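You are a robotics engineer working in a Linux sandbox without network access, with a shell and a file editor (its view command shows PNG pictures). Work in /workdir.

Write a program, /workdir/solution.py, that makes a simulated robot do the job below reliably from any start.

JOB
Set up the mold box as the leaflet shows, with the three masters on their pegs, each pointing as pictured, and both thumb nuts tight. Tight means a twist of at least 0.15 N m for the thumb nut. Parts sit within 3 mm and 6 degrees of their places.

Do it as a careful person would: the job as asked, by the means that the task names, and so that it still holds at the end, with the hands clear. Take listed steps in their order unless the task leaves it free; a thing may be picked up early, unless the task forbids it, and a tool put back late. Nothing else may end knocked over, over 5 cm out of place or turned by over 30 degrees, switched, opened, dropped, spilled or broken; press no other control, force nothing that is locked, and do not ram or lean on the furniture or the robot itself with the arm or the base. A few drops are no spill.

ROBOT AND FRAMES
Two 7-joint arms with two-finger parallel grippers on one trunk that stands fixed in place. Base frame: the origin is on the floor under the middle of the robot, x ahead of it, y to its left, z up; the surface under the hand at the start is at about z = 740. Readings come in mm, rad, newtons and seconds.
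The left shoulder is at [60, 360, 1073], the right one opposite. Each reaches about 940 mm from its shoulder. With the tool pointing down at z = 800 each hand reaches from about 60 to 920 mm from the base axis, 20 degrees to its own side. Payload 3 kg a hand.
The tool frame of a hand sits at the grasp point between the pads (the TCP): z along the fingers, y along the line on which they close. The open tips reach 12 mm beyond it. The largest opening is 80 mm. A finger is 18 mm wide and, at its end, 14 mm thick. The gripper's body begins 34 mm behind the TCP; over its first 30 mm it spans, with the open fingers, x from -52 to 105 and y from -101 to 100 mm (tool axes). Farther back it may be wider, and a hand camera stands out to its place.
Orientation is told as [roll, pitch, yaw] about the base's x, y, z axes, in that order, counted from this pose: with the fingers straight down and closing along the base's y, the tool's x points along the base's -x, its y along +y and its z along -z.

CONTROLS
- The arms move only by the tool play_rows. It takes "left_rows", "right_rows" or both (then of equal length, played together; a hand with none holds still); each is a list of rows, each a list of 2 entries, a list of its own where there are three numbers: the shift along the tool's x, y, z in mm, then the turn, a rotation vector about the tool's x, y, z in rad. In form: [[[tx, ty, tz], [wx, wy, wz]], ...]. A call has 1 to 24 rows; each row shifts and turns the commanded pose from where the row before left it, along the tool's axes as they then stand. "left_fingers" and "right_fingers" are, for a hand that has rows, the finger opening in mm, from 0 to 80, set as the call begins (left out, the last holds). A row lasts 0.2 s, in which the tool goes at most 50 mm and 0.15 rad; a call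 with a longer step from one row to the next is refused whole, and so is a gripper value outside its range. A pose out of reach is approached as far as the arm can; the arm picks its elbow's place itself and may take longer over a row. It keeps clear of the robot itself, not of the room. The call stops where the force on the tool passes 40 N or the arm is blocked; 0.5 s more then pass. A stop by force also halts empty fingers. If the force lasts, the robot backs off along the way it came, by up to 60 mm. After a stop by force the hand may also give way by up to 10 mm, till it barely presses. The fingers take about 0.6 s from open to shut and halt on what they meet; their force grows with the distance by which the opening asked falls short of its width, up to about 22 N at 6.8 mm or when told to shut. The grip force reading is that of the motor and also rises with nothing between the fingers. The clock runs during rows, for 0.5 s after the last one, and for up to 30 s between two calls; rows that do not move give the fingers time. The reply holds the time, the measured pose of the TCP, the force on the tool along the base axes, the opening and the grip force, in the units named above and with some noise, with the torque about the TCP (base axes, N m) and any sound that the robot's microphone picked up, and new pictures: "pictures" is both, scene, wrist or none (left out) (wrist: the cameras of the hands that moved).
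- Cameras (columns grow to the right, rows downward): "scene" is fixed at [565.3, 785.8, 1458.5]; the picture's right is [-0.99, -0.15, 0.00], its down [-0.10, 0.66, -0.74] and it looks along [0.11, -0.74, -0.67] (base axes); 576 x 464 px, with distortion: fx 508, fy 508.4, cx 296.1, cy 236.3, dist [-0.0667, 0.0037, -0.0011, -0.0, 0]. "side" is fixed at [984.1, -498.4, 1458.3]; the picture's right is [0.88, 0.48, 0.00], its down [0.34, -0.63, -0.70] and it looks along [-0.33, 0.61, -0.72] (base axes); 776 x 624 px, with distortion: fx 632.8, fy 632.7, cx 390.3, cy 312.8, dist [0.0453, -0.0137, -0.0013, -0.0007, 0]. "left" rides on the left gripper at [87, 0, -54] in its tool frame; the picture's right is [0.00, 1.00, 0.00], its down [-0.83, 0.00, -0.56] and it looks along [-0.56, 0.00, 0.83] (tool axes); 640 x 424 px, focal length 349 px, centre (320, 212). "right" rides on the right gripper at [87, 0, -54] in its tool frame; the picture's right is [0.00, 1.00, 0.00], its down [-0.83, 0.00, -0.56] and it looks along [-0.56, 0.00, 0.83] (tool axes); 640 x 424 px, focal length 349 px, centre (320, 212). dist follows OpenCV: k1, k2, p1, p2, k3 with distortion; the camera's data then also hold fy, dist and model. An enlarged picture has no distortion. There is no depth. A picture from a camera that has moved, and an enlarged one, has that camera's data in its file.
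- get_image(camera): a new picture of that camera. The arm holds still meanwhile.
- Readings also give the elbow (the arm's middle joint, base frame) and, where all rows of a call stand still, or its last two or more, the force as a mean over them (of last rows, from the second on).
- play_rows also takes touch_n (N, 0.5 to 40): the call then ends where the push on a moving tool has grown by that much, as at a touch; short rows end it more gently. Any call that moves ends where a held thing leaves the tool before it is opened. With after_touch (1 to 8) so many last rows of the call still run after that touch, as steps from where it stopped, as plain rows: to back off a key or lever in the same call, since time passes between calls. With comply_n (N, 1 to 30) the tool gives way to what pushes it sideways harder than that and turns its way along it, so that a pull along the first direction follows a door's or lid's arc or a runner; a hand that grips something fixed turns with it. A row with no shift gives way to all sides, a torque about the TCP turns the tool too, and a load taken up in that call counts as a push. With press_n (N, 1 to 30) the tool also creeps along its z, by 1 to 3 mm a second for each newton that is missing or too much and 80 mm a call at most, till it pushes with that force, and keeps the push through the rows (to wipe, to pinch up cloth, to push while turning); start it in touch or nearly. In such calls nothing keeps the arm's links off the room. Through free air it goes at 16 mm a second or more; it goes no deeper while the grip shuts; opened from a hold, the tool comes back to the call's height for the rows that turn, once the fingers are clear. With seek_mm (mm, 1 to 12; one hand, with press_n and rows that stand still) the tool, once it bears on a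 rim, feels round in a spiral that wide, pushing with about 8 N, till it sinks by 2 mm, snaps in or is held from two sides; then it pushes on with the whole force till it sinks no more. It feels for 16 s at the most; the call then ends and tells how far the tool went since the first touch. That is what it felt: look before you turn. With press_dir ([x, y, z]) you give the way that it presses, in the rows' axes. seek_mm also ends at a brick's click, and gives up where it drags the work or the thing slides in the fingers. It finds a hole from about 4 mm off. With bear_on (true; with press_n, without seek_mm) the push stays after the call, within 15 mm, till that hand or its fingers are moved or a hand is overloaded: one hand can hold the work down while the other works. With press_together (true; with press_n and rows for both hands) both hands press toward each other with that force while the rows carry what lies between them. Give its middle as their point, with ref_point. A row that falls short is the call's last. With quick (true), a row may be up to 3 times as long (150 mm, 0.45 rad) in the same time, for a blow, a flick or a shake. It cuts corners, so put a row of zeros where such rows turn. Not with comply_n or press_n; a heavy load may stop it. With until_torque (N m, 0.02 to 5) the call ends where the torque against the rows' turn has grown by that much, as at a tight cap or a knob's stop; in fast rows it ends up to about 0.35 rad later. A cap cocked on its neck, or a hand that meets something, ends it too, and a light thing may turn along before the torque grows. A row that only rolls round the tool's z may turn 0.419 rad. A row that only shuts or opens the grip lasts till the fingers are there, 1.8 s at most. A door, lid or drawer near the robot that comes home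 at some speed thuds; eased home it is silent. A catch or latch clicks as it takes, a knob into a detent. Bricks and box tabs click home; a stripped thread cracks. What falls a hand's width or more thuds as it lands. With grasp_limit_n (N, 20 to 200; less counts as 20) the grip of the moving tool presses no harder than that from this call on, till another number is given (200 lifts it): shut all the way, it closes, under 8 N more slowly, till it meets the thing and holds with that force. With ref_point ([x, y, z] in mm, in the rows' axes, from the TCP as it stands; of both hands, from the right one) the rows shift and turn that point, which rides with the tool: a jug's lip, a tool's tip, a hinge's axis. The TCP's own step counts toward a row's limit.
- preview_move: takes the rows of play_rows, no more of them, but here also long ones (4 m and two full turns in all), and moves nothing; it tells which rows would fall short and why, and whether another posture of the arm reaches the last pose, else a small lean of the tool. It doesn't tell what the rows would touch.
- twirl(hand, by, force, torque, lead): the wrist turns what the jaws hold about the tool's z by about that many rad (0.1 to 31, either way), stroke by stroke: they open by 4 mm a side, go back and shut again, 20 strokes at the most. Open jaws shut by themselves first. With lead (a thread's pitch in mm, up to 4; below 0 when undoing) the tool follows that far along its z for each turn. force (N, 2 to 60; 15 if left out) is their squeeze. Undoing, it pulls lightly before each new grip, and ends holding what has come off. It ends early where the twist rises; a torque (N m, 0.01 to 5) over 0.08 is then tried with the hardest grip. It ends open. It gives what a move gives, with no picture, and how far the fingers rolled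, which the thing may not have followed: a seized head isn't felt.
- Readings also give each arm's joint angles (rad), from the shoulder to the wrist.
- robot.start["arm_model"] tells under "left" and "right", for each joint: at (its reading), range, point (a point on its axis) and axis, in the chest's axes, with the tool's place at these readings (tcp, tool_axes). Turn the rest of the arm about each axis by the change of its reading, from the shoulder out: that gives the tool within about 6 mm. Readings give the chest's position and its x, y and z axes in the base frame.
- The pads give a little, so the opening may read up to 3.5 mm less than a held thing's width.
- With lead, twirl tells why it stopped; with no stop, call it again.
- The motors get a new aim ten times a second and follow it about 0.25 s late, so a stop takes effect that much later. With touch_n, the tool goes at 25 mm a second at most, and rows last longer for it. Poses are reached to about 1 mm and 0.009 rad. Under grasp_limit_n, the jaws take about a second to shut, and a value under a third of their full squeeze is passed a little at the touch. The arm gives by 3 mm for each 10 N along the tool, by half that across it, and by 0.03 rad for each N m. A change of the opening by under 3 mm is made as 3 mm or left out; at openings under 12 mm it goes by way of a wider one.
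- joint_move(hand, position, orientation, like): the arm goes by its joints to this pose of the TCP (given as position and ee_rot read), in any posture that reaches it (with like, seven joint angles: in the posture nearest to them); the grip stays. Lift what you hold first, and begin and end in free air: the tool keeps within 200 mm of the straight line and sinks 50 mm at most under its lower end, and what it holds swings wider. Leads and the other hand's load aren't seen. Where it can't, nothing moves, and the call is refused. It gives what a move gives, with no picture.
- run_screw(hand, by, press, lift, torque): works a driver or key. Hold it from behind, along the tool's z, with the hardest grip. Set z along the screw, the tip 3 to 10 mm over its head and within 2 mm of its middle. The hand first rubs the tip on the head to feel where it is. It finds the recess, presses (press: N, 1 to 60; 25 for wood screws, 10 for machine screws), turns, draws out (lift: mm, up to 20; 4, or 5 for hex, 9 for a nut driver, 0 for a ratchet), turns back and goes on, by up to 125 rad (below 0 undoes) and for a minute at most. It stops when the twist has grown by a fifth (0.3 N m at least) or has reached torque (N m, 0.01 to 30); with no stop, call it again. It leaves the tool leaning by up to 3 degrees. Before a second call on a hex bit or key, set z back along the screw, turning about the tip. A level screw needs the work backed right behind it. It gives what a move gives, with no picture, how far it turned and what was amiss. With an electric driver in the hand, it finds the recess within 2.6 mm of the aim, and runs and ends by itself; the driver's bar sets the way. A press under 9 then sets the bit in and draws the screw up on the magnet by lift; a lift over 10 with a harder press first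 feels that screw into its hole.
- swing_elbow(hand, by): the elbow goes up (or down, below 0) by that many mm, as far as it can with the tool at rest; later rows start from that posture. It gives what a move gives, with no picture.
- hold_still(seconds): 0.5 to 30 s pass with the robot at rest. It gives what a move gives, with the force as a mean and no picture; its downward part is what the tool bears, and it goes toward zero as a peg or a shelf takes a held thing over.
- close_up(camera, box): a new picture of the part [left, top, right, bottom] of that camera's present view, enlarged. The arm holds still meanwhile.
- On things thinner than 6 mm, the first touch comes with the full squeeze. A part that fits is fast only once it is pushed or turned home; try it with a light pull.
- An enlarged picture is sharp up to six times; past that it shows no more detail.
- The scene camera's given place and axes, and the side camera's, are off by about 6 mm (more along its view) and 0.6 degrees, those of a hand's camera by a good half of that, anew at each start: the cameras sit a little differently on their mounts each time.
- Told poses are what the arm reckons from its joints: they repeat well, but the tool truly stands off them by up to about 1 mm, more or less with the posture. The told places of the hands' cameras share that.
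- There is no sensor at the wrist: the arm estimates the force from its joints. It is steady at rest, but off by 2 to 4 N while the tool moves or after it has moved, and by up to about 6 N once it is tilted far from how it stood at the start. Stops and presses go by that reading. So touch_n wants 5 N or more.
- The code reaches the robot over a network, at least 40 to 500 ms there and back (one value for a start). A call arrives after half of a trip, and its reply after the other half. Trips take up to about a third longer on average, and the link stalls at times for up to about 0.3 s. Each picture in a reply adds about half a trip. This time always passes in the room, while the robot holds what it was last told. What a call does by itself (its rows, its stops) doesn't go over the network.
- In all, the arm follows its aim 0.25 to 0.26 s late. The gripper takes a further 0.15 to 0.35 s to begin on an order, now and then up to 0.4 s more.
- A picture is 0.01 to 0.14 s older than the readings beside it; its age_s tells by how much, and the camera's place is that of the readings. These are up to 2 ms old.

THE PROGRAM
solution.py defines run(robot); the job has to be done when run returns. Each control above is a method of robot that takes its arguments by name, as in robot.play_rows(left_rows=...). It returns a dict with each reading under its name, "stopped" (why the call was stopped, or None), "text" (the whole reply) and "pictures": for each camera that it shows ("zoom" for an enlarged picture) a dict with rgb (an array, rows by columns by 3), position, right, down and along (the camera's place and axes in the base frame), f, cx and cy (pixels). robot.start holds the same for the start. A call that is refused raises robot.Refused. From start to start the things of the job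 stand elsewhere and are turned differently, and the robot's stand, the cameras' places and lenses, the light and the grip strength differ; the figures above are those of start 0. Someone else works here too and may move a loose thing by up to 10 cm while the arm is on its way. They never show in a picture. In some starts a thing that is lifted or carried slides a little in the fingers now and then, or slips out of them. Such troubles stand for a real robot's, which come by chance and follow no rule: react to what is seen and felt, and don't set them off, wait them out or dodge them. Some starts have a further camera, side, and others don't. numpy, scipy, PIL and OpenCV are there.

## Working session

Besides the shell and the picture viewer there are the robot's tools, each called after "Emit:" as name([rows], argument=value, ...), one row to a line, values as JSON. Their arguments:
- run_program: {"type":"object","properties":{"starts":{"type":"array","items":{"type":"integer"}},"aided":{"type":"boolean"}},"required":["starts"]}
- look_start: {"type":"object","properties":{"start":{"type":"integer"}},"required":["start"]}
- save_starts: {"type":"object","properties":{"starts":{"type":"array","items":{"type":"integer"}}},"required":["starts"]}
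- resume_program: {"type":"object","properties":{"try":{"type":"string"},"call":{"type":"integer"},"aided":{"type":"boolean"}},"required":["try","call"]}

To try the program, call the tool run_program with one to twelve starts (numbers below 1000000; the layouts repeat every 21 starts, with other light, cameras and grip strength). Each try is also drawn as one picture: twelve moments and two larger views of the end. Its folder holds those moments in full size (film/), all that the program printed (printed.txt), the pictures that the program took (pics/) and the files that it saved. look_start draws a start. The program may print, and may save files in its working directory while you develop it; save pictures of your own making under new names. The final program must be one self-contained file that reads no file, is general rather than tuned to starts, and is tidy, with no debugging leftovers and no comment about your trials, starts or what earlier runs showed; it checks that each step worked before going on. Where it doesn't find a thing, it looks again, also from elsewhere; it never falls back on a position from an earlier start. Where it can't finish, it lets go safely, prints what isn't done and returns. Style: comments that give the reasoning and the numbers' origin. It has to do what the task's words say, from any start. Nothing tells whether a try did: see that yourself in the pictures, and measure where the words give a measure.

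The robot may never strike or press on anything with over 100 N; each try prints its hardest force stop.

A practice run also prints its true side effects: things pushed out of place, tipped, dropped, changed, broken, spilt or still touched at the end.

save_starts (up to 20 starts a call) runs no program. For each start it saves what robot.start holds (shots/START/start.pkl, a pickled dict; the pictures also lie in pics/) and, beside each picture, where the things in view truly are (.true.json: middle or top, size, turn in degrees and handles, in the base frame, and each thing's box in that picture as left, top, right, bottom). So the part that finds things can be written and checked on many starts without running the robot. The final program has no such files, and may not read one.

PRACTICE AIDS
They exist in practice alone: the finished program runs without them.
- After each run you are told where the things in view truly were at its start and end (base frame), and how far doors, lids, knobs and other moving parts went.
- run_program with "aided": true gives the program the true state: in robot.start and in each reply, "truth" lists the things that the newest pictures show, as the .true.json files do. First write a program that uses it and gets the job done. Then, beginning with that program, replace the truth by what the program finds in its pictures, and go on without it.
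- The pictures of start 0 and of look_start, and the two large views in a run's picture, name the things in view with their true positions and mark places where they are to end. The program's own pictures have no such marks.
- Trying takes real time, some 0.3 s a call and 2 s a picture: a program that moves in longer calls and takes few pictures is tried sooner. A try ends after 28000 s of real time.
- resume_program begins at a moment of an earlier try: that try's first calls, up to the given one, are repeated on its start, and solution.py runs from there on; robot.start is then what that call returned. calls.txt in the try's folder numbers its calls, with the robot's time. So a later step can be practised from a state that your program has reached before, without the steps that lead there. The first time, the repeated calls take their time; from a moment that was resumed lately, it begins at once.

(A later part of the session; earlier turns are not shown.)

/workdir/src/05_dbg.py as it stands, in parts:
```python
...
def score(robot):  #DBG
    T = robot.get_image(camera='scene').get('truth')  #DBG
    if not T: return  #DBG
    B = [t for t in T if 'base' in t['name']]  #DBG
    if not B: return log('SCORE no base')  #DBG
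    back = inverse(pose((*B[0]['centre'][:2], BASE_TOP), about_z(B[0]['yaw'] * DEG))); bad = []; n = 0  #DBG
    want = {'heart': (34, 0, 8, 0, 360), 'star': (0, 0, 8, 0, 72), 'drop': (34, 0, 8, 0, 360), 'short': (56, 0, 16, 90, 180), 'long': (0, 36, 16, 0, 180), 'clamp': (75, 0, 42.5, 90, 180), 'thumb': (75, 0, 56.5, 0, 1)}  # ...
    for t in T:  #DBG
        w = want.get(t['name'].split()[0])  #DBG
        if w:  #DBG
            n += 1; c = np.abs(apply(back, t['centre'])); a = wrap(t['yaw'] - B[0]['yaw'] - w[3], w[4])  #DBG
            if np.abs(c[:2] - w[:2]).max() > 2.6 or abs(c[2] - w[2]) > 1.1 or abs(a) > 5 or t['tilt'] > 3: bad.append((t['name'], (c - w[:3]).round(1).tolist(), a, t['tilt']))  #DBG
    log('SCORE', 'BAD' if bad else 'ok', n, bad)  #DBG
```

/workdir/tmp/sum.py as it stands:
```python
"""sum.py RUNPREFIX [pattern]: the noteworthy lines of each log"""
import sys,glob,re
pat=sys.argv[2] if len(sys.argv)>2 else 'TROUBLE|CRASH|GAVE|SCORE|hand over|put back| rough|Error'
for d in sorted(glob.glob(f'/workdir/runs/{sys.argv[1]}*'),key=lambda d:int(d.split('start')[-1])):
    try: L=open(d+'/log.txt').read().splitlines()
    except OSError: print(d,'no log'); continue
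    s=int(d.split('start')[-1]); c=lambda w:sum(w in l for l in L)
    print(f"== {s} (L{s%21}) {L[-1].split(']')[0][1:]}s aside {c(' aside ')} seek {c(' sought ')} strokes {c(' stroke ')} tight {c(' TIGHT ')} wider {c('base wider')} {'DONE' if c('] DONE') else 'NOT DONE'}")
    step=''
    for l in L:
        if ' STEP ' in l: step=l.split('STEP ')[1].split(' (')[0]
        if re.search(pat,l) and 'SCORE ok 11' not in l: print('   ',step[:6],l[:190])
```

Emit:
run_program(starts=[0,3,4,7,14,16,17,1], aided=true)

```text
start 0: the program ran to its end; ended at 4680 s after 2431 calls; force stops 0; side effects: none; picture: runs/010_start0/film.png
truly, at the start (base frame, mm): mold base middle [761.0, 103.0, 779.0], turned -96.0 degrees; heart master middle [795.0, -42.0, 756.0], turned -73.0 degrees; star master middle [646.0, 175.0, 748.0], turned 4.0 degrees; drop master middle [587.0, 175.0, 748.0], turned 78.0 degrees; short wall middle [674.0, 340.0, 769.0], turned -90.0 degrees; long wall middle [728.0, 340.0, 769.0], turned -90.0 degrees; clamp bar middle [760.0, -148.0, 758.0], turned -51.0 degrees; short wall middle [782.0, 340.0, 769.0], turned -90.0 degrees; long wall middle [836.0, 340.0, 769.0], turned -90.0 degrees; clamp bar middle [643.0, -103.0, 751.0], turned -137.0 degrees; thumb nut middle [838.0, -208.0, 755.0], turned -38.0 degrees; thumb nut middle [879.0, 81.0, 747.0], turned 65.0 degrees
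truly, at the end (base frame, mm): mold base middle [761.0, 99.0, 779.0], turned -95.0 degrees; heart master middle [765.0, 133.0, 764.0], turned -93.0 degrees; star master middle [763.0, 99.0, 764.0], turned -95.0 degrees; drop master middle [761.0, 65.0, 764.0], turned -95.0 degrees; short wall middle [757.0, 43.0, 772.0], turned -4.0 degrees; long wall middle [797.0, 96.0, 772.0], turned -95.0 degrees; clamp bar middle [755.0, 23.0, 799.0], turned -10.0 degrees; short wall middle [766.0, 155.0, 772.0], turned -4.0 degrees; long wall middle [726.0, 101.0, 772.0], turned -95.0 degrees; clamp bar middle [768.0, 174.0, 799.0], turned -4.0 degrees; thumb nut middle [756.0, 24.0, 813.0], turned 0.0 degrees; thumb nut middle [767.0, 174.0, 813.0], turned 8.0 degrees
Trying again: the short wall slipped out of the fingers
Trying again: no short wall can be found
Trying again: no short wall can be found
Trying again: no short wall can be found
Trying again: no short wall can be found
Trying again: the fingers met something on their way to the clamp bar
Trying again: the fingers met something on their way to the clamp bar
Trying again: the thumb nut slipped out of the fingers
Trying again: the thumb nut doesn't come tight
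Trying again: the thumb nut doesn't come tight
Trying again: the thumb nut doesn't come tight
Trying again: the thumb nut doesn't come tight
Trying again: the thumb nut doesn't come tight
Trying again: the thumb nut doesn't come tight
Trying again: the thumb nut doesn't come tight
Trying again: the thumb nut doesn't come tight
Trying again: the thumb nut doesn't come tight
Trying again: the thumb nut doesn't come tight
Not done, as the thumb nut doesn't come tight. Still to fit: thumb nut.

start 3: the program ran to its end; ended at 876 s after 538 calls; force stops 0; side effects: none; picture: runs/010_start3/film.png
truly, at the start (base frame, mm): mold base middle [643.0, 49.0, 779.0], turned 6.0 degrees; heart master middle [546.0, -238.0, 748.0], turned -67.0 degrees; star master middle [640.0, -300.0, 748.0], turned 20.0 degrees; drop master middle [700.0, -83.0, 754.0], turned -149.0 degrees; short wall middle [624.0, 290.0, 769.0], turned -90.0 degrees; long wall middle [678.0, 290.0, 769.0], turned -90.0 degrees; clamp bar middle [664.0, -147.0, 758.0], turned 169.0 degrees; short wall middle [732.0, 290.0, 769.0], turned -90.0 degrees; long wall middle [786.0, 290.0, 769.0], turned -90.0 degrees; clamp bar middle [815.0, -274.0, 750.0], turned -164.0 degrees; thumb nut middle [509.0, -177.0, 747.0], turned -28.0 degrees; thumb nut middle [856.0, -218.0, 747.0], turned 158.0 degrees
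truly, at the end (base frame, mm): mold base middle [641.0, 48.0, 779.0], turned 6.0 degrees; heart master middle [607.0, 45.0, 764.0], turned 6.0 degrees; star master middle [641.0, 50.0, 764.0], turned 6.0 degrees; drop master middle [675.0, 55.0, 764.0], turned 6.0 degrees; short wall middle [696.0, 54.0, 772.0], turned -84.0 degrees; long wall middle [645.0, 13.0, 772.0], turned 6.0 degrees; clamp bar middle [716.0, 56.0, 799.0], turned -83.0 degrees; short wall middle [585.0, 42.0, 772.0], turned -84.0 degrees; long wall middle [637.0, 84.0, 772.0], turned -174.0 degrees; clamp bar middle [567.0, 40.0, 799.0], turned -84.0 degrees; thumb nut middle [715.0, 56.0, 813.0], turned 21.0 degrees; thumb nut middle [566.0, 40.0, 813.0], turned -118.0 degrees
Trying again: the fingers missed the thumb nut
The mold box is set up and both thumb nuts are tight.

start 4: the program ran to its end; ended at 804 s after 450 calls; force stops 0; side effects: none; picture: runs/010_start4/film.png
truly, at the start (base frame, mm): mold base middle [772.0, 129.0, 779.0], turned -5.0 degrees; heart master middle [723.0, -62.0, 756.0], turned 0.0 degrees; star master middle [771.0, 18.0, 748.0], turned -114.0 degrees; drop master middle [747.0, -274.0, 748.0], turned 87.0 degrees; short wall middle [674.0, 340.0, 769.0], turned -90.0 degrees; long wall middle [728.0, 340.0, 769.0], turned -90.0 degrees; clamp bar middle [736.0, -141.0, 755.0], turned -122.0 degrees; short wall middle [782.0, 340.0, 769.0], turned -90.0 degrees; long wall middle [836.0, 340.0, 769.0], turned -90.0 degrees; clamp bar middle [596.0, -173.0, 747.0], turned 42.0 degrees; thumb nut middle [577.0, 19.0, 747.0], turned -67.0 degrees; thumb nut middle [646.0, -24.0, 747.0], turned -46.0 degrees
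truly, at the end (base frame, mm): mold base middle [737.0, 134.0, 779.0], turned -7.0 degrees; heart master middle [704.0, 139.0, 764.0], turned -7.0 degrees; star master middle [738.0, 135.0, 764.0], turned -7.0 degrees; drop master middle [771.0, 133.0, 764.0], turned -7.0 degrees; short wall middle [793.0, 127.0, 772.0], turned -97.0 degrees; long wall middle [741.0, 170.0, 772.0], turned -7.0 degrees; clamp bar middle [663.0, 144.0, 799.0], turned -97.0 degrees; short wall middle [682.0, 141.0, 772.0], turned -97.0 degrees; long wall middle [733.0, 98.0, 772.0], turned -7.0 degrees; clamp bar middle [812.0, 124.0, 799.0], turned -97.0 degrees; thumb nut middle [812.0, 124.0, 813.0], turned 121.0 degrees; thumb nut middle [663.0, 144.0, 813.0], turned -31.0 degrees
The mold box is set up and both thumb nuts are tight.

start 7: the program ran to its end; ended at 955 s after 488 calls; force stops 0; side effects: none; picture: runs/010_start7/film.png
truly, at the start (base frame, mm): mold base middle [752.0, 104.0, 779.0], turned 83.0 degrees; heart master middle [715.0, -44.0, 756.0], turned -58.0 degrees; star master middle [527.0, 47.0, 748.0], turned 21.0 degrees; drop master middle [640.0, -132.0, 752.0], turned 147.0 degrees; short wall middle [674.0, 340.0, 769.0], turned -90.0 degrees; long wall middle [728.0, 340.0, 769.0], turned -90.0 degrees; clamp bar middle [593.0, -222.0, 747.0], turned 104.0 degrees; short wall middle [782.0, 340.0, 769.0], turned -90.0 degrees; long wall middle [836.0, 340.0, 769.0], turned -90.0 degrees; clamp bar middle [688.0, -274.0, 747.0], turned -118.0 degrees; thumb nut middle [636.0, -4.0, 747.0], turned -4.0 degrees; thumb nut middle [697.0, -137.0, 755.0], turned 41.0 degrees
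truly, at the end (base frame, mm): mold base middle [752.0, 104.0, 779.0], turned 82.0 degrees; heart master middle [747.0, 70.0, 764.0], turned 82.0 degrees; star master middle [751.0, 104.0, 764.0], turned 83.0 degrees; drop master middle [754.0, 138.0, 764.0], turned 83.0 degrees; short wall middle [759.0, 159.0, 772.0], turned -8.0 degrees; long wall middle [787.0, 99.0, 772.0], turned -98.0 degrees; clamp bar middle [762.0, 177.0, 799.0], turned 172.0 degrees; short wall middle [745.0, 48.0, 772.0], turned -8.0 degrees; long wall middle [716.0, 108.0, 772.0], turned -98.0 degrees; clamp bar middle [742.0, 29.0, 799.0], turned 173.0 degrees; thumb nut middle [761.0, 178.0, 813.0], turned -165.0 degrees; thumb nut middle [742.0, 29.0, 813.0], turned -2.0 degrees
Trying again: the long wall slipped out of the fingers
Trying again: the long wall slipped out of the fingers
The mold box is set up and both thumb nuts are tight.

start 14: the program ran to its end; ended at 1042 s after 520 calls; force stops 0; side effects: none; picture: runs/010_start14/film.png
truly, at the start (base frame, mm): mold base middle [529.0, 310.0, 779.0], turned -91.0 degrees; heart master middle [578.0, -74.0, 753.0], turned 85.0 degrees; star master middle [664.0, 197.0, 748.0], turned 170.0 degrees; drop master middle [714.0, -215.0, 748.0], turned 56.0 degrees; short wall middle [624.0, 390.0, 769.0], turned -90.0 degrees; long wall middle [678.0, 390.0, 769.0], turned -90.0 degrees; clamp bar middle [749.0, 64.0, 747.0], turned 74.0 degrees; short wall middle [732.0, 390.0, 769.0], turned -90.0 degrees; long wall middle [786.0, 390.0, 769.0], turned -90.0 degrees; clamp bar middle [579.0, 68.0, 747.0], turned -10.0 degrees; thumb nut middle [826.0, -160.0, 747.0], turned 142.0 degrees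; thumb nut middle [544.0, -60.0, 747.0], turned 167.0 degrees
truly, at the end (base frame, mm): mold base middle [529.0, 310.0, 779.0], turned -91.0 degrees; heart master middle [530.0, 343.0, 764.0], turned -91.0 degrees; star master middle [531.0, 310.0, 764.0], turned -91.0 degrees; drop master middle [531.0, 276.0, 764.0], turned -90.0 degrees; short wall middle [530.0, 365.0, 772.0], turned -1.0 degrees; long wall middle [565.0, 309.0, 772.0], turned -91.0 degrees; clamp bar middle [527.0, 235.0, 799.0], turned 179.0 degrees; short wall middle [528.0, 254.0, 772.0], turned 179.0 degrees; long wall middle [493.0, 310.0, 772.0], turned -91.0 degrees; clamp bar middle [531.0, 384.0, 799.0], turned -1.0 degrees; thumb nut middle [528.0, 235.0, 813.0], turned -121.0 degrees; thumb nut middle [530.0, 385.0, 813.0], turned -160.0 degrees
Trying again: the long wall doesn't go in
Trying again: the thumb nut is not in its seat
The mold box is set up and both thumb nuts are tight.

start 16: the program ran to its end; ended at 354 s after 269 calls; force stops 0; side effects: none; picture: runs/010_start16/film.png
truly, at the start (base frame, mm): mold base middle [590.0, 180.0, 779.0], turned -13.0 degrees; heart master middle [767.0, 57.0, 756.0], turned -116.0 degrees; star master middle [871.0, -51.0, 748.0], turned 48.0 degrees; drop master middle [818.0, 0.0, 753.0], turned 179.0 degrees; short wall middle [624.0, 440.0, 769.0], turned -90.0 degrees; long wall middle [678.0, 440.0, 769.0], turned -90.0 degrees; clamp bar middle [563.0, -4.0, 747.0], turned 95.0 degrees; short wall middle [732.0, 440.0, 769.0], turned -90.0 degrees; long wall middle [786.0, 440.0, 769.0], turned -90.0 degrees; clamp bar middle [677.0, -143.0, 751.0], turned 47.0 degrees; thumb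 nut middle [705.0, -24.0, 755.0], turned 73.0 degrees; thumb nut middle [766.0, 108.0, 747.0], turned -156.0 degrees
truly, at the end (base frame, mm): mold base middle [590.0, 180.0, 779.0], turned -13.0 degrees; heart master middle [558.0, 188.0, 764.0], turned -13.0 degrees; star master middle [591.0, 181.0, 764.0], turned -13.0 degrees; drop master middle [499.0, 69.0, 748.0], turned 140.0 degrees; short wall middle [624.0, 440.0, 769.0], turned -90.0 degrees; long wall middle [678.0, 440.0, 769.0], turned -90.0 degrees; clamp bar middle [563.0, -4.0, 747.0], turned 95.0 degrees; short wall middle [732.0, 440.0, 769.0], turned -90.0 degrees; long wall middle [786.0, 440.0, 769.0], turned -90.0 degrees; clamp bar middle [677.0, -143.0, 751.0], turned 47.0 degrees; thumb nut middle [705.0, -24.0, 755.0], turned 73.0 degrees; thumb nut middle [766.0, 108.0, 747.0], turned -156.0 degrees
Trying again: the fingers met something on their way to the drop
Trying again: the fingers met something on their way to the drop
Trying again: the fingers met something on their way to the drop
Trying again: the fingers met something on their way to the drop
Trying again: the fingers met something on their way to the drop
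Trying again: the fingers met something on their way to the drop
Trying again: the fingers met something on their way to the drop
Trying again: the fingers met something on their way to the drop
Trying again: the fingers met something on their way to the drop
Trying again: the fingers met something on their way to the drop
Not done, as the fingers met something on their way to the drop. Still to fit: drop, short wall, short wall, long wall, long wall, clamp bar, clamp bar, thumb nut, thumb nut.

start 17: the program ran to its end; ended at 1062 s after 583 calls; force stops 0; side effects: none; picture: runs/010_start17/film.png
truly, at the start (base frame, mm): mold base middle [747.0, 86.0, 779.0], turned 167.0 degrees; heart master middle [524.0, -3.0, 748.0], turned -15.0 degrees; star master middle [627.0, -202.0, 756.0], turned -40.0 degrees; drop master middle [552.0, -226.0, 748.0], turned -48.0 degrees; short wall middle [624.0, 340.0, 769.0], turned -90.0 degrees; long wall middle [678.0, 340.0, 769.0], turned -90.0 degrees; clamp bar middle [796.0, -56.0, 752.0], turned -26.0 degrees; short wall middle [732.0, 340.0, 769.0], turned -90.0 degrees; long wall middle [786.0, 340.0, 769.0], turned -90.0 degrees; clamp bar middle [691.0, -150.0, 758.0], turned -90.0 degrees; thumb nut middle [695.0, -273.0, 747.0], turned -156.0 degrees; thumb nut middle [635.0, -122.0, 755.0], turned -65.0 degrees
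truly, at the end (base frame, mm): mold base middle [715.0, 92.0, 779.0], turned 169.0 degrees; heart master middle [748.0, 85.0, 764.0], turned 169.0 degrees; star master middle [715.0, 90.0, 764.0], turned 169.0 degrees; drop master middle [681.0, 96.0, 764.0], turned 169.0 degrees; short wall middle [770.0, 81.0, 772.0], turned -101.0 degrees; long wall middle [722.0, 127.0, 772.0], turned -11.0 degrees; clamp bar middle [642.0, 107.0, 799.0], turned 79.0 degrees; short wall middle [660.0, 103.0, 772.0], turned -101.0 degrees; long wall middle [708.0, 57.0, 772.0], turned -11.0 degrees; clamp bar middle [789.0, 77.0, 799.0], turned -101.0 degrees; thumb nut middle [641.0, 107.0, 813.0], turned -126.0 degrees; thumb nut middle [788.0, 77.0, 813.0], turned -24.0 degrees
Trying again: the fingers missed the star
Trying again: the star slipped out of the fingers
Trying again: the star doesn't go in
Trying again: the star's socket can't be made out
Trying again: the fingers met something on their way to the clamp bar
Trying again: the clamp bar slipped out of the fingers
Trying again: the clamp bar is not where it was
Trying again: the fingers met something on their way to the clamp bar
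Trying again: the fingers met something on their way to the clamp bar
The mold box is set up and both thumb nuts are tight.

start 1: the program ran to its end; ended at 1427 s after 828 calls; force stops 0; side effects: none; picture: runs/010_start1/film.png
truly, at the start (base frame, mm): mold base middle [608.0, 104.0, 779.0], turned 142.0 degrees; heart master middle [480.0, -87.0, 748.0], turned 144.0 degrees; star master middle [812.0, 20.0, 748.0], turned 123.0 degrees; drop master middle [771.0, -261.0, 748.0], turned -61.0 degrees; short wall middle [624.0, 340.0, 769.0], turned -90.0 degrees; long wall middle [678.0, 340.0, 769.0], turned -90.0 degrees; clamp bar middle [752.0, -164.0, 759.0], turned 38.0 degrees; short wall middle [732.0, 340.0, 769.0], turned -90.0 degrees; long wall middle [786.0, 340.0, 769.0], turned -90.0 degrees; clamp bar middle [603.0, -238.0, 750.0], turned -67.0 degrees; thumb nut middle [660.0, -127.0, 755.0], turned -124.0 degrees; thumb nut middle [606.0, -74.0, 755.0], turned -70.0 degrees
truly, at the end (base frame, mm): mold base middle [609.0, 105.0, 779.0], turned 142.0 degrees; heart master middle [635.0, 84.0, 764.0], turned 142.0 degrees; star master middle [608.0, 104.0, 764.0], turned 142.0 degrees; drop master middle [580.0, 124.0, 764.0], turned 142.0 degrees; short wall middle [653.0, 71.0, 772.0], turned -128.0 degrees; long wall middle [631.0, 134.0, 772.0], turned -38.0 degrees; clamp bar middle [667.0, 60.0, 799.0], turned 47.0 degrees; short wall middle [564.0, 140.0, 772.0], turned -128.0 degrees; long wall middle [586.0, 77.0, 772.0], turned -38.0 degrees; clamp bar middle [550.0, 151.0, 799.0], turned -128.0 degrees; thumb nut middle [668.0, 59.0, 813.0], turned -179.0 degrees; thumb nut middle [549.0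, 151.0, 813.0], turned 33.0 degrees
Trying again: the clamp bar slipped out of the fingers
Trying again: the fingers met something on their way to the clamp bar
Trying again: the clamp bar is not in its seat
Trying again: the clamp bar is not where it was
Trying again: the thumb nut has come off its stud
Trying again: the thumb nut has come off its stud
Trying again: the fingers met something on their way to the thumb nut
Trying again: the thumb nut has come off its stud
Trying again: the thumb nut can't be gripped where it lies
Trying again: the thumb nut isn't in the fingers as it should be
Trying again: the fingers met something on their way to the thumb nut
Trying again: the fingers met something on their way to the thumb nut
Trying again: the fingers met something on their way to the thumb nut
Trying again: the fingers met something on their way to the thumb nut
Trying again: the fingers met something on their way to the thumb nut
Trying again: the fingers met something on their way to the thumb nut
The mold box is set up and both thumb nuts are tight.
```

```bash
cd /workdir; python tmp/sum.py 010 'hand over|put back| rough|CRASH|SCORE' | cut -c1-170; grep -h TIGHT runs/010_start{3,4,7,14,17,1}/log.txt | cut -c1-150 | head -14; echo; grep -E " free " runs/010_start0/log.txt | sed -n '4,12p' | cut -c1-170
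```

```text
== 0 (L0) 4679s aside 2 seek 6 strokes 171 tight 1 wider 0 NOT DONE
    thumb  [4679] SCORE BAD 11 [('drop master', [-0.1, 3.0, 0.0], 0.0, 0), ('thumb nut', [0.2, 1.6, 0.5], 0.0, 180)]
== 1 (L1) 1426s aside 3 seek 3 strokes 18 tight 2 wider 0 DONE
    thumb  [718]  rough
    thumb  [737]  put back thumb nut
    thumb  [1204]  put back thumb nut
    thumb  [1426] SCORE BAD 11 [('drop master', [0.5, 2.9, 0.0], 0.0, 0)]
== 3 (L3) 876s aside 2 seek 4 strokes 20 tight 2 wider 0 DONE
    thumb  [876] SCORE BAD 11 [('drop master', [0.5, 3.4, 0.0], 0.0, 0)]
== 4 (L4) 804s aside 1 seek 4 strokes 17 tight 2 wider 0 DONE
    thumb  [804] SCORE BAD 11 [('drop master', [-0.1, 3.2, 0.0], 0.0, 0)]
== 7 (L7) 954s aside 1 seek 3 strokes 18 tight 2 wider 0 DONE
    thumb  [954] SCORE BAD 11 [('drop master', [-0.1, 2.8, 0.0], 1.0, 0)]
== 14 (L14) 1041s aside 2 seek 3 strokes 20 tight 3 wider 0 DONE
    heart [152]  hand over heart cost -4.7 (-0.0 -0.9 16.0 | 0.0 0.0 180.0) [-0.02  0.89 -0.45] [ 0.17 -0.92 -0.35]
== 16 (L16) 354s aside 2 seek 0 strokes 0 tight 0 wider 0 NOT DONE
    drop [354] SCORE BAD 11 [('drop master', [29.7, 128.6, 0.0], 153.0, 0), ('short wall', [-30.6, 261.0, -3.0], 13.0, 0), ('long wall', [27.3, 237.1, -3.0], -77.0, 0), (
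== 17 (L17) 1062s aside 1 seek 2 strokes 17 tight 2 wider 0 DONE
    star [183]  hand over star cost -0.8 (5.3 2.1 20.3 | -7.5 23.2 35.5) [-0.07  1.    0.03] [ 0.02 -0.99 -0.12]
    star [281]  put back star
[602]   TIGHT [22.6, 22.6, 22.6, 22.6, 22.6, 22.6, 22.6, 23.4, 23.9] [0.14, 0.11, 0.19, 0.23, 0.24, 0.41, 0.16, 0.14]
[865]   TIGHT [22.6, 22.6, 22.6, 23.4, 23.9] [0.22, 0.27, 0.33, 0.09]
[628]   TIGHT [22.6, 22.6, 22.9, 23.7] [0.2, 0.29, 0.28]
[795]   TIGHT [22.6, 22.6, 22.9, 23.7] [0.29, 0.27, 0.16]
[748]   TIGHT [23.2, 23.5, 24.0, 24.2] [0.16, 0.3, 0.26]
[943]   TIGHT [23.5, 23.8, 24.2, 24.2, 23.8, 23.0, 22.8, 22.8, 23.5, 24.0] [0.17, 0.29, -0.04, -0.21, -0.13, 0.19, 0.21, 0.22, 0.17]
[607]   TIGHT [22.4, 22.4, 22.4, 22.4] [0.32, 0.32, 0.41]
[758]   TIGHT [24.1, 24.1, 23.8, 23.4, 22.8, 22.4, 22.4, 22.4] [0.18, 0.31, 0.17, -0.13, 0.31, 0.27, 0.34]
[1031]   TIGHT [22.4, 22.4, 22.4, 22.4] [0.43, 0.63, 0.6]
[900]   TIGHT [22.6, 22.6, 23.5, 24.0] [0.44, 0.3, 0.17]
[1054]   TIGHT [22.6, 22.6, 22.6, 22.8] [0.29, 0.39, 0.33]
[997]   TIGHT [22.7, 22.7, 22.7, 22.7, 22.7, 23.5, 24.1] [0.12, 0.14, 0.24, 0.3, 0.23, 0.06]
[1418]   TIGHT [22.7, 22.7, 23.2, 24.1] [0.38, 0.19, 0.12]

[1047]   free [24.3, 24.3, 24.3, 24.3, 24.3, 24.3, 24.3, 24.3, 24.3, 24.3] [0.11, 0.12, 0.13, 0.08, 0.03, 0.11, 0.02, 0.04, 0.07]
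[1068]   free [23.8, 23.8, 23.8, 23.8, 23.8, 23.8, 23.8, 23.8, 23.8, 23.8] [0.15, 0.15, 0.2, 0.01, 0.16, 0.09, 0.07, 0.11, 0.13]
[1113]   free [23.8, 23.7, 23.7, 23.7, 23.7, 23.7, 23.7, 23.7, 23.7, 23.7] [0.07, 0.08, 0.17, 0.12, -0.04, 0.12, -0.02, -0.01, 0.07]
[1307]   free [22.4, 22.4, 22.4, 22.4, 22.4, 22.4, 22.4, 22.4, 22.4, 22.4] [0.08, -0.01, 0.04, 0.02, -0.04, 0.01, 0.05, 0.01, 0.04]
[1333]   free [22.4, 22.4, 22.4, 22.4, 22.4, 22.4, 22.4, 22.4, 22.4, 22.4] [-0.0, -0.04, -0.04, -0.01, -0.05, -0.08, 0.06, 0.05, 0.05]
[1361]   free [23.3, 23.3, 23.3, 23.3, 23.3, 23.3, 23.3, 23.3, 23.3, 23.3] [0.03, 0.04, -0.0, -0.01, 0.02, 0.05, 0.07, 0.05, 0.01]
[1387]   free [24.1, 24.1, 24.1, 24.1, 24.1, 24.1, 24.1, 24.1, 24.1, 24.1] [0.02, -0.04, -0.03, -0.06, -0.01, -0.02, -0.02, -0.02, -0.04]
[1412]   free [23.7, 23.7, 23.7, 23.7, 23.7, 23.7, 23.7, 23.7, 23.7, 23.7] [0.01, -0.01, -0.01, 0.04, 0.05, 0.04, 0.05, 0.01, -0.01]
[1438]   free [22.4, 22.4, 22.4, 22.4, 22.4, 22.4, 22.4, 22.4, 22.4, 22.4] [-0.02, -0.04, -0.03, -0.03, -0.07, -0.12, 0.0, 0.07, 0.0]
```

```bash
cd /workdir && sed -i "s/'drop': (34, 0, 8/'drop': (34, 2.2, 8/" src/05_dbg.py; f(){ grep -v "   <" runs/010_start$1/log.txt | awk -v a=$2 -v b=$3 '{t=substr($1,2)+0} t>=a && t<=b' | grep -vE "  base [0-9]|hover|stroke| free " | cut -c1-${4:-165}; }; grep -n "nut slipped" runs/010_start0/log.txt; f 0 1195 1270 | head -24; echo; f 1 655 800 | head -40
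```

```text
188:[849] TROUBLE the thumb nut slipped out of the fingers 

[660]   at grasp (-0.7 0.6 -0.5 | -0.0 0.0 0.1)
[662]   load 115 0.80 0.86/43 (0.0 -0.1 0.4 | -0.3 -0.5 -0.3) w 24.1 true-est [0.5, -0.1, -0.2] dyaw -168 tilt 13
[666]   load 116 0.86 0.90/43 (0.0 0.0 0.0 | 0.0 0.1 -0.0) w 24.1 true-est [0.7, -0.0, 0.1] dyaw -168 tilt 10
[668]   load 117 0.77 0.85/43 (0.0 0.0 0.0 | 0.0 0.1 -0.0) w 24.1 true-est [0.5, 0.5, -0.6] dyaw -168 tilt 9
[670]   down 8 -3.5 [ 1.   1.6 -0.2]
[670]   in (7.1 -69.0 3.6 | -5.9 -6.9 -81.1) [ 1.   1.6 -0.2]
[690] TROUBLE the thumb nut has come off its stud 
[707]  grasp thumb nut right cost 5.1 grip (0.0 0.0 20.5 | 0.0 0.0 -0.0) open 45
[718]   locate thumb nut [122, 123] 0.95 0.38/104 (664.9 -6.3 740.2 | -8.8 8.4 -170.2) true-est [0.3, -0.0, -0.1] dyaw 14 tilt 0
[718]  rough
[718] TROUBLE the thumb nut can't be gripped where it lies 
[718]  grasp thumb nut right cost 14.9 grip (-10.6 -2.9 10.6 | 112.6 14.8 -125.0) open 45
[727]   locate thumb nut [124, 125] 0.84 0.79/117 (655.4 -25.8 750.6 | 70.2 68.3 -70.7) true-est [0.8, -0.2, 1.3] dyaw 109 tilt 90
[733]   at grasp (-0.4 0.5 -0.1 | -0.2 0.2 -0.1)
[735]   wider 0.88 -> 0.88
[735]   load 126 0.56 0.79/18 (-0.4 0.0 -0.1 | -0.3 -0.8 -0.1) w 22.4 true-est [1.3, -0.2, 1.1] dyaw 99 tilt 90
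[737]  aside thumb nut cost inf (560.0 -10.0 740.0 | 0.0 0.0 0.0)
[737]  put back thumb nut
[756]  grasp thumb nut left cost 1.9 grip (0.0 0.0 15.5 | 0.0 0.0 105.0) open 38
[769]   locate thumb nut [130, 131] 0.95 0.76/80 (665.9 -7.9 740.0 | 0.9 -1.3 -144.2) true-est [0.2, 0.8, 0.0] dyaw -12 tilt 0
[774]   at grasp (0.1 -0.8 0.6 | -0.3 -0.1 -0.1)
[776]   wider 0.00 -> 0.00
[776]   load 132 0.00 0.00/0 (-0.0 0.0 0.0 | 0.0 -0.0 -0.0) w 22.7 true-est [0.4, 1.9, 0.0] dyaw -7 tilt 0
[780] TROUBLE the thumb nut isn't in the fingers as it should be 
[780]  grasp thumb nut left cost 11.3 grip (4.0 4.0 15.8 | -49.0 -20.3 -127.6) open 45
[789]   locate thumb nut [133, 134] 0.91 0.78/139 (567.8 -5.2 751.2 | 60.5 -67.0 -10.8) true-est [0.9, 1.3, 0.8] dyaw -0 tilt 90
[794]   at grasp (38.2 -6.4 -29.2 | -2.2 -0.2 -2.2)
[798] TROUBLE the fingers met something on their way to the thumb nut 
```

```bash
cd /workdir && ls && wc -l src/*.py && ls runs | tail -30
```

```text
build.py
pics
runs
shots
solution.py
src
start0
tmp
    37 src/05_dbg.py
    94 src/10_geom.py
   194 src/20_arm.py
   126 src/30_shape.py
   217 src/40_parts.py
    55 src/45_colour.py
   125 src/50_fit.py
   204 src/55_find.py
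   235 src/60_scene.py
   273 src/70_plan.py
   226 src/80_work.py
   228 src/85_job.py
   320 src/88_job.py
  2334 total
005_start16
005_start19
006_start0
006_start1
006_start10
006_start12
006_start13
006_start14
006_start16
006_start18
006_start2
006_start3
006_start5
006_start7
007_start6
008_start1
008_start12
008_start13
008_start18
008_start2
008_start5
009_start2
010_start0
010_start1
010_start14
010_start16
010_start17
010_start3
010_start4
010_start7
```

```bash
cd /workdir && cat src/88_job.py
```

```text
# ---------------------------------------------------------------------------
# The job
# ---------------------------------------------------------------------------

# How far above its seat a part first meets what guides it.
ENTRY = {SHORT_WALL: GROOVE_DEPTH, LONG_WALL: WALL_HEIGHT, BAR: STUD_HEIGHT - WALL_TOP,
         NUT: STUD_HEIGHT - BAR_TOP, **{kind: PEG_HEIGHT for kind in MASTERS}}
QUARTER_TURN = pose(axes=about_z(math.pi / 2))
# After the masters, the leaflet has these in pairs: each seat and its opposite.
PAIRS = ((SHORT_WALL, pose((SHORT_WALL_X, 0, -GROOVE_DEPTH)) @ QUARTER_TURN),
         (LONG_WALL, pose((0, LONG_WALL_Y, -GROOVE_DEPTH))),
         (BAR, pose((STUD_X, 0, WALL_TOP)) @ QUARTER_TURN),
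         (NUT, pose((STUD_X, 0, BAR_TOP))))
THREAD_LENGTH = 6.7  # a nut stands this far above its seat when its thread first takes
NUT_GRIP = 18.0  # the TCP over the bar while it turns a nut; the fingertips then clear the bar by 6 mm


class Job(Handler):
    def __init__(self, robot):
        super().__init__(robot)
        self.to_do = [kind.name for kind in MASTERS] + [kind.name for kind, _ in PAIRS for _ in range(2)]

    def reach_to_spare(self, bases):
        """For poses of the base, the least stretch (mm) left over at any seat, for an upright
        hand. Walls come from the rack, which the left arm serves; either arm does the rest."""
        spare = []
        for kind, seat in PAIRS:
            for target in (seat, HALF_TURN @ seat):
                offsets, height = ((-20, 20), 46) if kind in WALLS else ((0,), 14)
                tools = [bases @ target @ pose((x, 0, height), DOWN) for x in offsets]
                spare.append(np.max([arm.posture(tool)[0] for tool in tools
                                     for arm in self.arms[:1 if kind in WALLS else 2]], 0))
        return np.min(spare, 0)

    def plan_drag(self):
        """The shortest pull on a stud that brings all seats within reach, or that comes nearest to it."""
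        scene, options = self.scene, []
        fixed, loose = Relief(scene.things()[1:4]), self.relief()
        rim = at_height(along_outline(BASE.prisms[0].outline, 8)[0], 0)
        for stud in (-STUD_X, STUD_X):
            # The stud's top has to stay clear of the palm, 33 mm behind the TCP.
            point = apply(scene.base, (stud, 0, STUD_HEIGHT - 24))
            for arm in self.arms:
                tools = np.array([pose(point, tool_axes(bearing(arm, point) + yaw * DEG, lean * DEG))
                                  for yaw in (0, -20, 20) for lean in range(0, -37, -6)])
                costs = reach_cost(arm, tools) + 10 * (1 + tools[:, 2, 2]) + np.repeat([0, 0.3, 0.3], 7)
                costs[Relief(scene.things()[1:]).headroom(tools, 30, 6) < 8] = np.inf
                for angle in np.arange(90, 271, 10) * DEG if np.isfinite(costs.min()) else ():
                    way = about_z(angle)[:, 0]
                    bases = dragged(scene.base, stud, way, 160)
                    rims = rim @ bases[:, :3, :3].transpose(0, 2, 1) + bases[:, None, :3, 3]
                    free = np.cumprod((fixed.under(rims, 3).max(1) == TABLE_Z)
                                      & (rims[..., 0].min(1) > scene.table_edge + 30))
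                    moved, turned = np.transpose([apart(base, scene.base) for base in bases])
                    score = (5 * np.maximum(0, 26 - self.reach_to_spare(bases)) + moved + 80 * turned
                             + 3 * costs.min() + np.where(free, 0, np.inf))
                    k = np.argmin(score)
                    options.append((score[k], arm, tools[np.argmin(costs)], 4 * (k + 1) * way, bases[:k + 1]))
        best = min(options, key=lambda option: option[0], default=[np.inf])
        if not np.isfinite(best[0]):
            raise Trouble("the base can't be drawn within reach")
        return best[1:]

    def draw_base_near(self):
        """A nut can only be turned by an upright hand, so a base that stands too far off is
        pulled closer by a stud, once the parts in its way have been moved."""
        scene = self.scene
        arm, tool, pull, bases = self.plan_drag()
        swept = [(BASE, base) for base in bases[::-4]]
        log(" drag", arm.name, fmt(tool @ pose(axes=DOWN)), pull.round(), fmt(bases[-1], scene.base), self.reach_to_spare(np.array([scene.base, bases[-1]])))  #DBG
        for part in list(scene.loose):
            if Relief(swept).under(apply(part.place, part.kind.points), 10).max() > TABLE_Z and not upright_wall(part):
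                holder = self.take([part], np.eye(4))
                if not self.put_aside(holder, np.eye(4), swept):
                    raise Trouble(f"the {part.kind.name} can't be put out of the base's way")
        self.use(arm)
        self.travel(arm, raised(tool, 55), 30)
        before = scene.base
        self.track_base(arm, arm.picture())
        self.check(arm, arm.move(scene.base @ inverse(before) @ tool, touch_n=10))
        arm.set_fingers(0)
        log("  stud", arm.opening)  #DBG
        start = arm.at
        if 2 < arm.opening < 8:
            # It slides at about 5 N; 20 N would mean that it has met something.
            arm.move(shifted(arm.aim, pull), touch_n=20)
        self.let_go(arm, 30)
        scene.base = bases[min(len(bases) - 1, int(np.linalg.norm((arm.at - start)[:2, 3]) / 4))]
        self.find_base_again(arm)

    def steps(self, drawn):
        """The leaflet's order. The star comes first of the masters, as its grip may need the
        most room; of a pair, the farther comes first."""
        steps = [(kind, drawn[kind]) for kind in (STAR, HEART, DROP)]
        for kind, seat in PAIRS:
            steps += sorted([(kind, seat), (kind, HALF_TURN @ seat)],
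                            key=lambda step: -(self.scene.base @ step[1])[0, 3])
        return steps

    def plan_seating(self, arm, seat, turns=None):
        """The seat, turned in one of the ways that leave the part alike, in which this grip can
        set it down, and the opening to let go; or None."""
        kind = arm.load.kind
        seats = [seat @ way for way in turns or kind.alike]
        costs, which, openings = seating_cost(arm, self.relief(), kind, inverse(arm.load.place)[None],
                                              np.array([arm.opening + 0.7]), [self.scene.base @ s for s in seats])
        return (seats[which[0]], openings[0]) if np.isfinite(costs[0]) else None

    def insert(self, arm, seat):
        """Lines the part up over its seat by sight and lowers it. Returns False, with the
        part still held, if this grip doesn't serve for that."""
        load, kind, scene = arm.load, arm.load.kind, self.scene

        def tool(height):
            return raised(scene.base @ seat @ inverse(load.place), height)

        plan = self.plan_seating(arm, seat)
        if not plan:
            return False
        seat = plan[0]
        self.travel(arm, tool(ENTRY[kind] + 22))
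        for height in (10, 3):
            view = arm.picture()
            self.track_load(arm, view)
            self.track_base(arm, view)
            plan = self.plan_seating(arm, seat, [np.eye(4)])
            if not plan:
                return False
            self.check(arm, arm.creep(tool(ENTRY[kind] + height)))
        log("  hover", fmt(arm.at @ load.place, raised(scene.base @ seat, ENTRY[kind] + 3)))  #DBG
        if not self.lower(arm, tool(THREAD_LENGTH if kind is NUT else 0)[2, 3]):
            self.check(arm, arm.move(tool(ENTRY[kind] + 22), step=6))
            raise Trouble(f"the {kind.name} doesn't go in")
        log("  in", fmt(arm.at @ load.place, scene.base @ seat), arm.force)  #DBG
        if kind is NUT:
            # Half a turn starts the thread, so that the nut stays on when it is let go.
            arm.roll(min(math.pi, arm.twist - arm.twist_range[0] - 0.3), 0.2, until_torque=0.3)
        scene.seated.append((kind, seat))
        self.let_go(arm, plan[1])
        if kind is not NUT:
            self.confirm(arm)
        return True

    def lower(self, arm, level):
        """Lowers the held part by touch till the TCP is at this height; returns whether it got there.

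        Friction or a chamfer may end a light push, so firmer ones follow. If the part
        then still bears on a rim, the hand feels round for the hole.
        """
        sought = False
        for force in (8, 14, 14, 14, 14):
            before = arm.at[2, 3]
            # At 10 mm/s, the stop's delay of 0.25 s adds some 8 N.
            arm.move(raised(arm.aim, level - 3 - before), step=2, touch_n=force)
            log("  down", force, "%.1f" % (arm.at[2, 3] - level), arm.force)  #DBG
            if arm.at[2, 3] > max(before - 1, level + 1.5):
                if sought:
                    break
                arm.press(12, seek_mm=3)
                log("  sought %.1f" % (arm.at[2, 3] - level), arm.force)  #DBG
                sought = True
            self.check(arm, None)
            if arm.at[2, 3] < level + 1.5:
                break
        return arm.at[2, 3] < level + 3.5

    def confirm(self, arm):
        """Checks in a picture that the last part put on sits in its seat. If it doesn't, it counts
        as loose again, but for a nut, which may be on its thread."""
        scene, view = self.scene, arm.picture()
        kind, seat = scene.seated[-1]
        self.track_base(arm, view)
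        others = [thing for thing in scene.things() if thing[0] is not kind or apart(thing[1], scene.base @ seat)[0] > 1]
        result = fit(kind, scene.base @ seat, [view], stiffness(1, 2), (3, 1.5, 0.8), others)
        log("  confirm", kind.name, view.number, "%.2f %.2f/%d" % (result.support, result.detail, result.count), fmt(result.place, scene.base @ seat), versus(kind, scene.base @ seat, view))  #DBG
        note("confirm", view, kind=kind.name, place=result.place)  #DBG
        distance, angle = apart(result.place, scene.base @ seat)
        if result.support < 0.55 or distance > 2.5 or angle > 6 * DEG:
            if kind is not NUT:
                scene.seated.pop()
                scene.loose.append(Part(kind, result.place))
            raise Trouble(f"the {kind.name} is not in its seat")

    def tighten(self, seat):
        """Runs the nut down its thread, stroke by stroke, till the hand can turn it no further."""
        scene = self.scene
        tools = [pose(apply(scene.base @ seat, (0, 0, NUT_GRIP)), tool_axes(yaw * DEG)) for yaw in range(0, 360, 20)]
        arm, tool = min(((arm, tool) for arm in self.arms for tool in tools),
                        key=lambda way: reach_cost(*way) + np.dot(apart(way[0].at, way[1]), (1 / 300, 1 / 3)))
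        self.use(arm)
        self.travel(arm, raised(tool, 55), 38)
        self.track_base(arm, arm.picture())
        point = apply(scene.base @ seat, (0, 0, NUT_GRIP))
        self.check(arm, arm.move(pose(point, tool[:3, :3]), step=5, touch_n=12))
        idle, run, (low, high) = [], 0.0, arm.twist_range
        for _ in range(16):
            self.check(arm, arm.roll(arm.twist - high + 0.45, 0.4)
                       or arm.creep(pose(point, tool_axes(yaw_of(arm.aim)))))
            idle.append(arm.torque[2])
            arm.set_fingers(0)
            if not 20 < arm.opening < 27:
                scene.seated.pop()
                scene.last_seen[NUT] = point
                self.let_go(arm, 38)
                raise Trouble("the thumb nut has come off its stud")
            # The thread is about five turns long from here; the last of them are made slowly.
            before, near = arm.twist, run > 24
            stop = arm.roll(arm.twist - low - (1.7 if near else 0.45), 0.16 if near else 0.4, until_torque=0.22)
            run += before - arm.twist
            log("  stroke %.1f" % run, fmt(arm.at)[:19], arm.opening, arm.force, arm.torque[2], "idle", idle[-1])  #DBG
            tight = (near or stop) and arm.twist > low + 1.4 and self.resists(arm, np.mean(idle))
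            if tight:
                self.let_go(arm, 38)
                return self.confirm(arm)
            arm.set_fingers(38)
        self.let_go(arm, 38)
        raise Trouble("the thumb nut doesn't come tight")

    def resists(self, arm, idle):
        """Turns on in small steps, and returns whether the nut takes more than the 0.15 N m asked.

        One reading of the twist is only good to 0.1 N m, so three in a row have to show 0.25.
        But mostly the pads slip first, and the nut's corners force them a millimetre apart:
        against their squeeze of about 20 N that takes over 0.2 N m.
        """
        openings, twists = [arm.opening], [0.0, 0.0]
        for _ in range(9):
            arm.roll(0.13, 0.065)
            openings.append(arm.opening)
            twists.append(arm.torque[2] - idle)
            if openings[-1] > min(openings) + 0.9 or min(twists[-3:]) > 0.25:
                log("  TIGHT", openings, np.round(twists[2:], 2).tolist())  #DBG
                return True
        log("  free", openings, np.round(twists[2:], 2).tolist())  #DBG
        return False

    def fit_part(self, kind, seat):
        """Fetches a part of this kind and changes the grip on it till it can be seated."""
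        arm = next((arm for arm in self.arms if arm.load), None)
        for _ in range(8):
            if arm is None:
                if not self.scene.lying(kind):
                    self.search(kind)
                arm = self.take(self.scene.lying(kind), seat)
            if kind is STAR and not self.socket_known and arm.load.place[2, 2] < -0.5:
                self.find_socket(arm)
            if (kind is not STAR or self.socket_known) and self.insert(arm, seat):
                return
            if self.put_aside(arm, seat):
                arm = None
            else:
                taker = self.hand_over(arm, seat)
                if taker is None:
                    self.put_back(arm)
                arm = taker
        raise Trouble(f"no grip was found that seats the {kind.name}")

    def do_step(self, number, kind, seat):
        """One step of the leaflet, taken up from wherever an earlier attempt left it."""
        if len(self.scene.seated) <= number:
            self.fit_part(kind, seat)
        elif kind is not NUT:
            arm = self.nearest_arm(self.scene.base[:3, 3])
            point = apply(self.scene.base @ seat, kind.middle)
            self.look_at(arm, point, bearing(arm, point), 200)
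            self.confirm(arm)
        if kind is NUT:
            self.tighten(seat)

    def persist(self, action, *arguments):
        """Tries again after trouble; every other time, a part still held is first laid down."""
        for attempt in range(10):
            try:
                holder = next((arm for arm in self.arms if arm.load), None)
                if self.scene and self.scene.base_lost:
                    self.find_base_again(holder or self.nearest_arm(self.scene.base[:3, 3]))
                elif holder and attempt % 2 == 0:
                    self.put_back(holder)
                return action(*arguments)
            except (Trouble, ValueError, IndexError) as trouble:  # the last two: a fit with nothing to go on
                log("TROUBLE", trouble, "" if isinstance(trouble, Trouble) else "CRASH " + traceback.format_exc())  #DBG
                print(f"Trying again: {trouble}")
                self.socket_known, last = False, trouble
        raise Trouble(last)

    def work(self):
        self.persist(self.survey)
        drawn = self.persist(self.read_leaflet)
        log("drawn", {k.name: fmt(s) for k, s in drawn.items()})  #DBG
        for _ in range(3):
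            if self.reach_to_spare(self.scene.base) < 14:
                self.persist(self.draw_base_near)
        for number, (kind, seat) in enumerate(self.steps(drawn)):
            log("STEP", kind.name, fmt(seat))  #DBG
            self.persist(self.do_step, number, kind, seat)
            self.to_do.remove(kind.name)

    def finish(self):
        """Lays down what is still held and takes the hands clear."""
        for arm in self.arms:
            for action in [self.put_back] * bool(arm.load) + [self.park]:
                try:
                    action(arm)
                except Trouble as trouble:
                    print(trouble)


def run(robot):
    job = Job(robot)
    try:
        job.work()
        print("The mold box is set up and both thumb nuts are tight.")
        log("DONE")  #DBG
    except Trouble as trouble:
        log("GAVE UP", trouble)  #DBG
        print(f"Not done, as {trouble}. Still to fit: {', '.join(job.to_do)}.")
    except Exception: log("CRASH", traceback.format_exc())  #DBG
    finally:
        job.finish()
    score(robot)  #DBG
```

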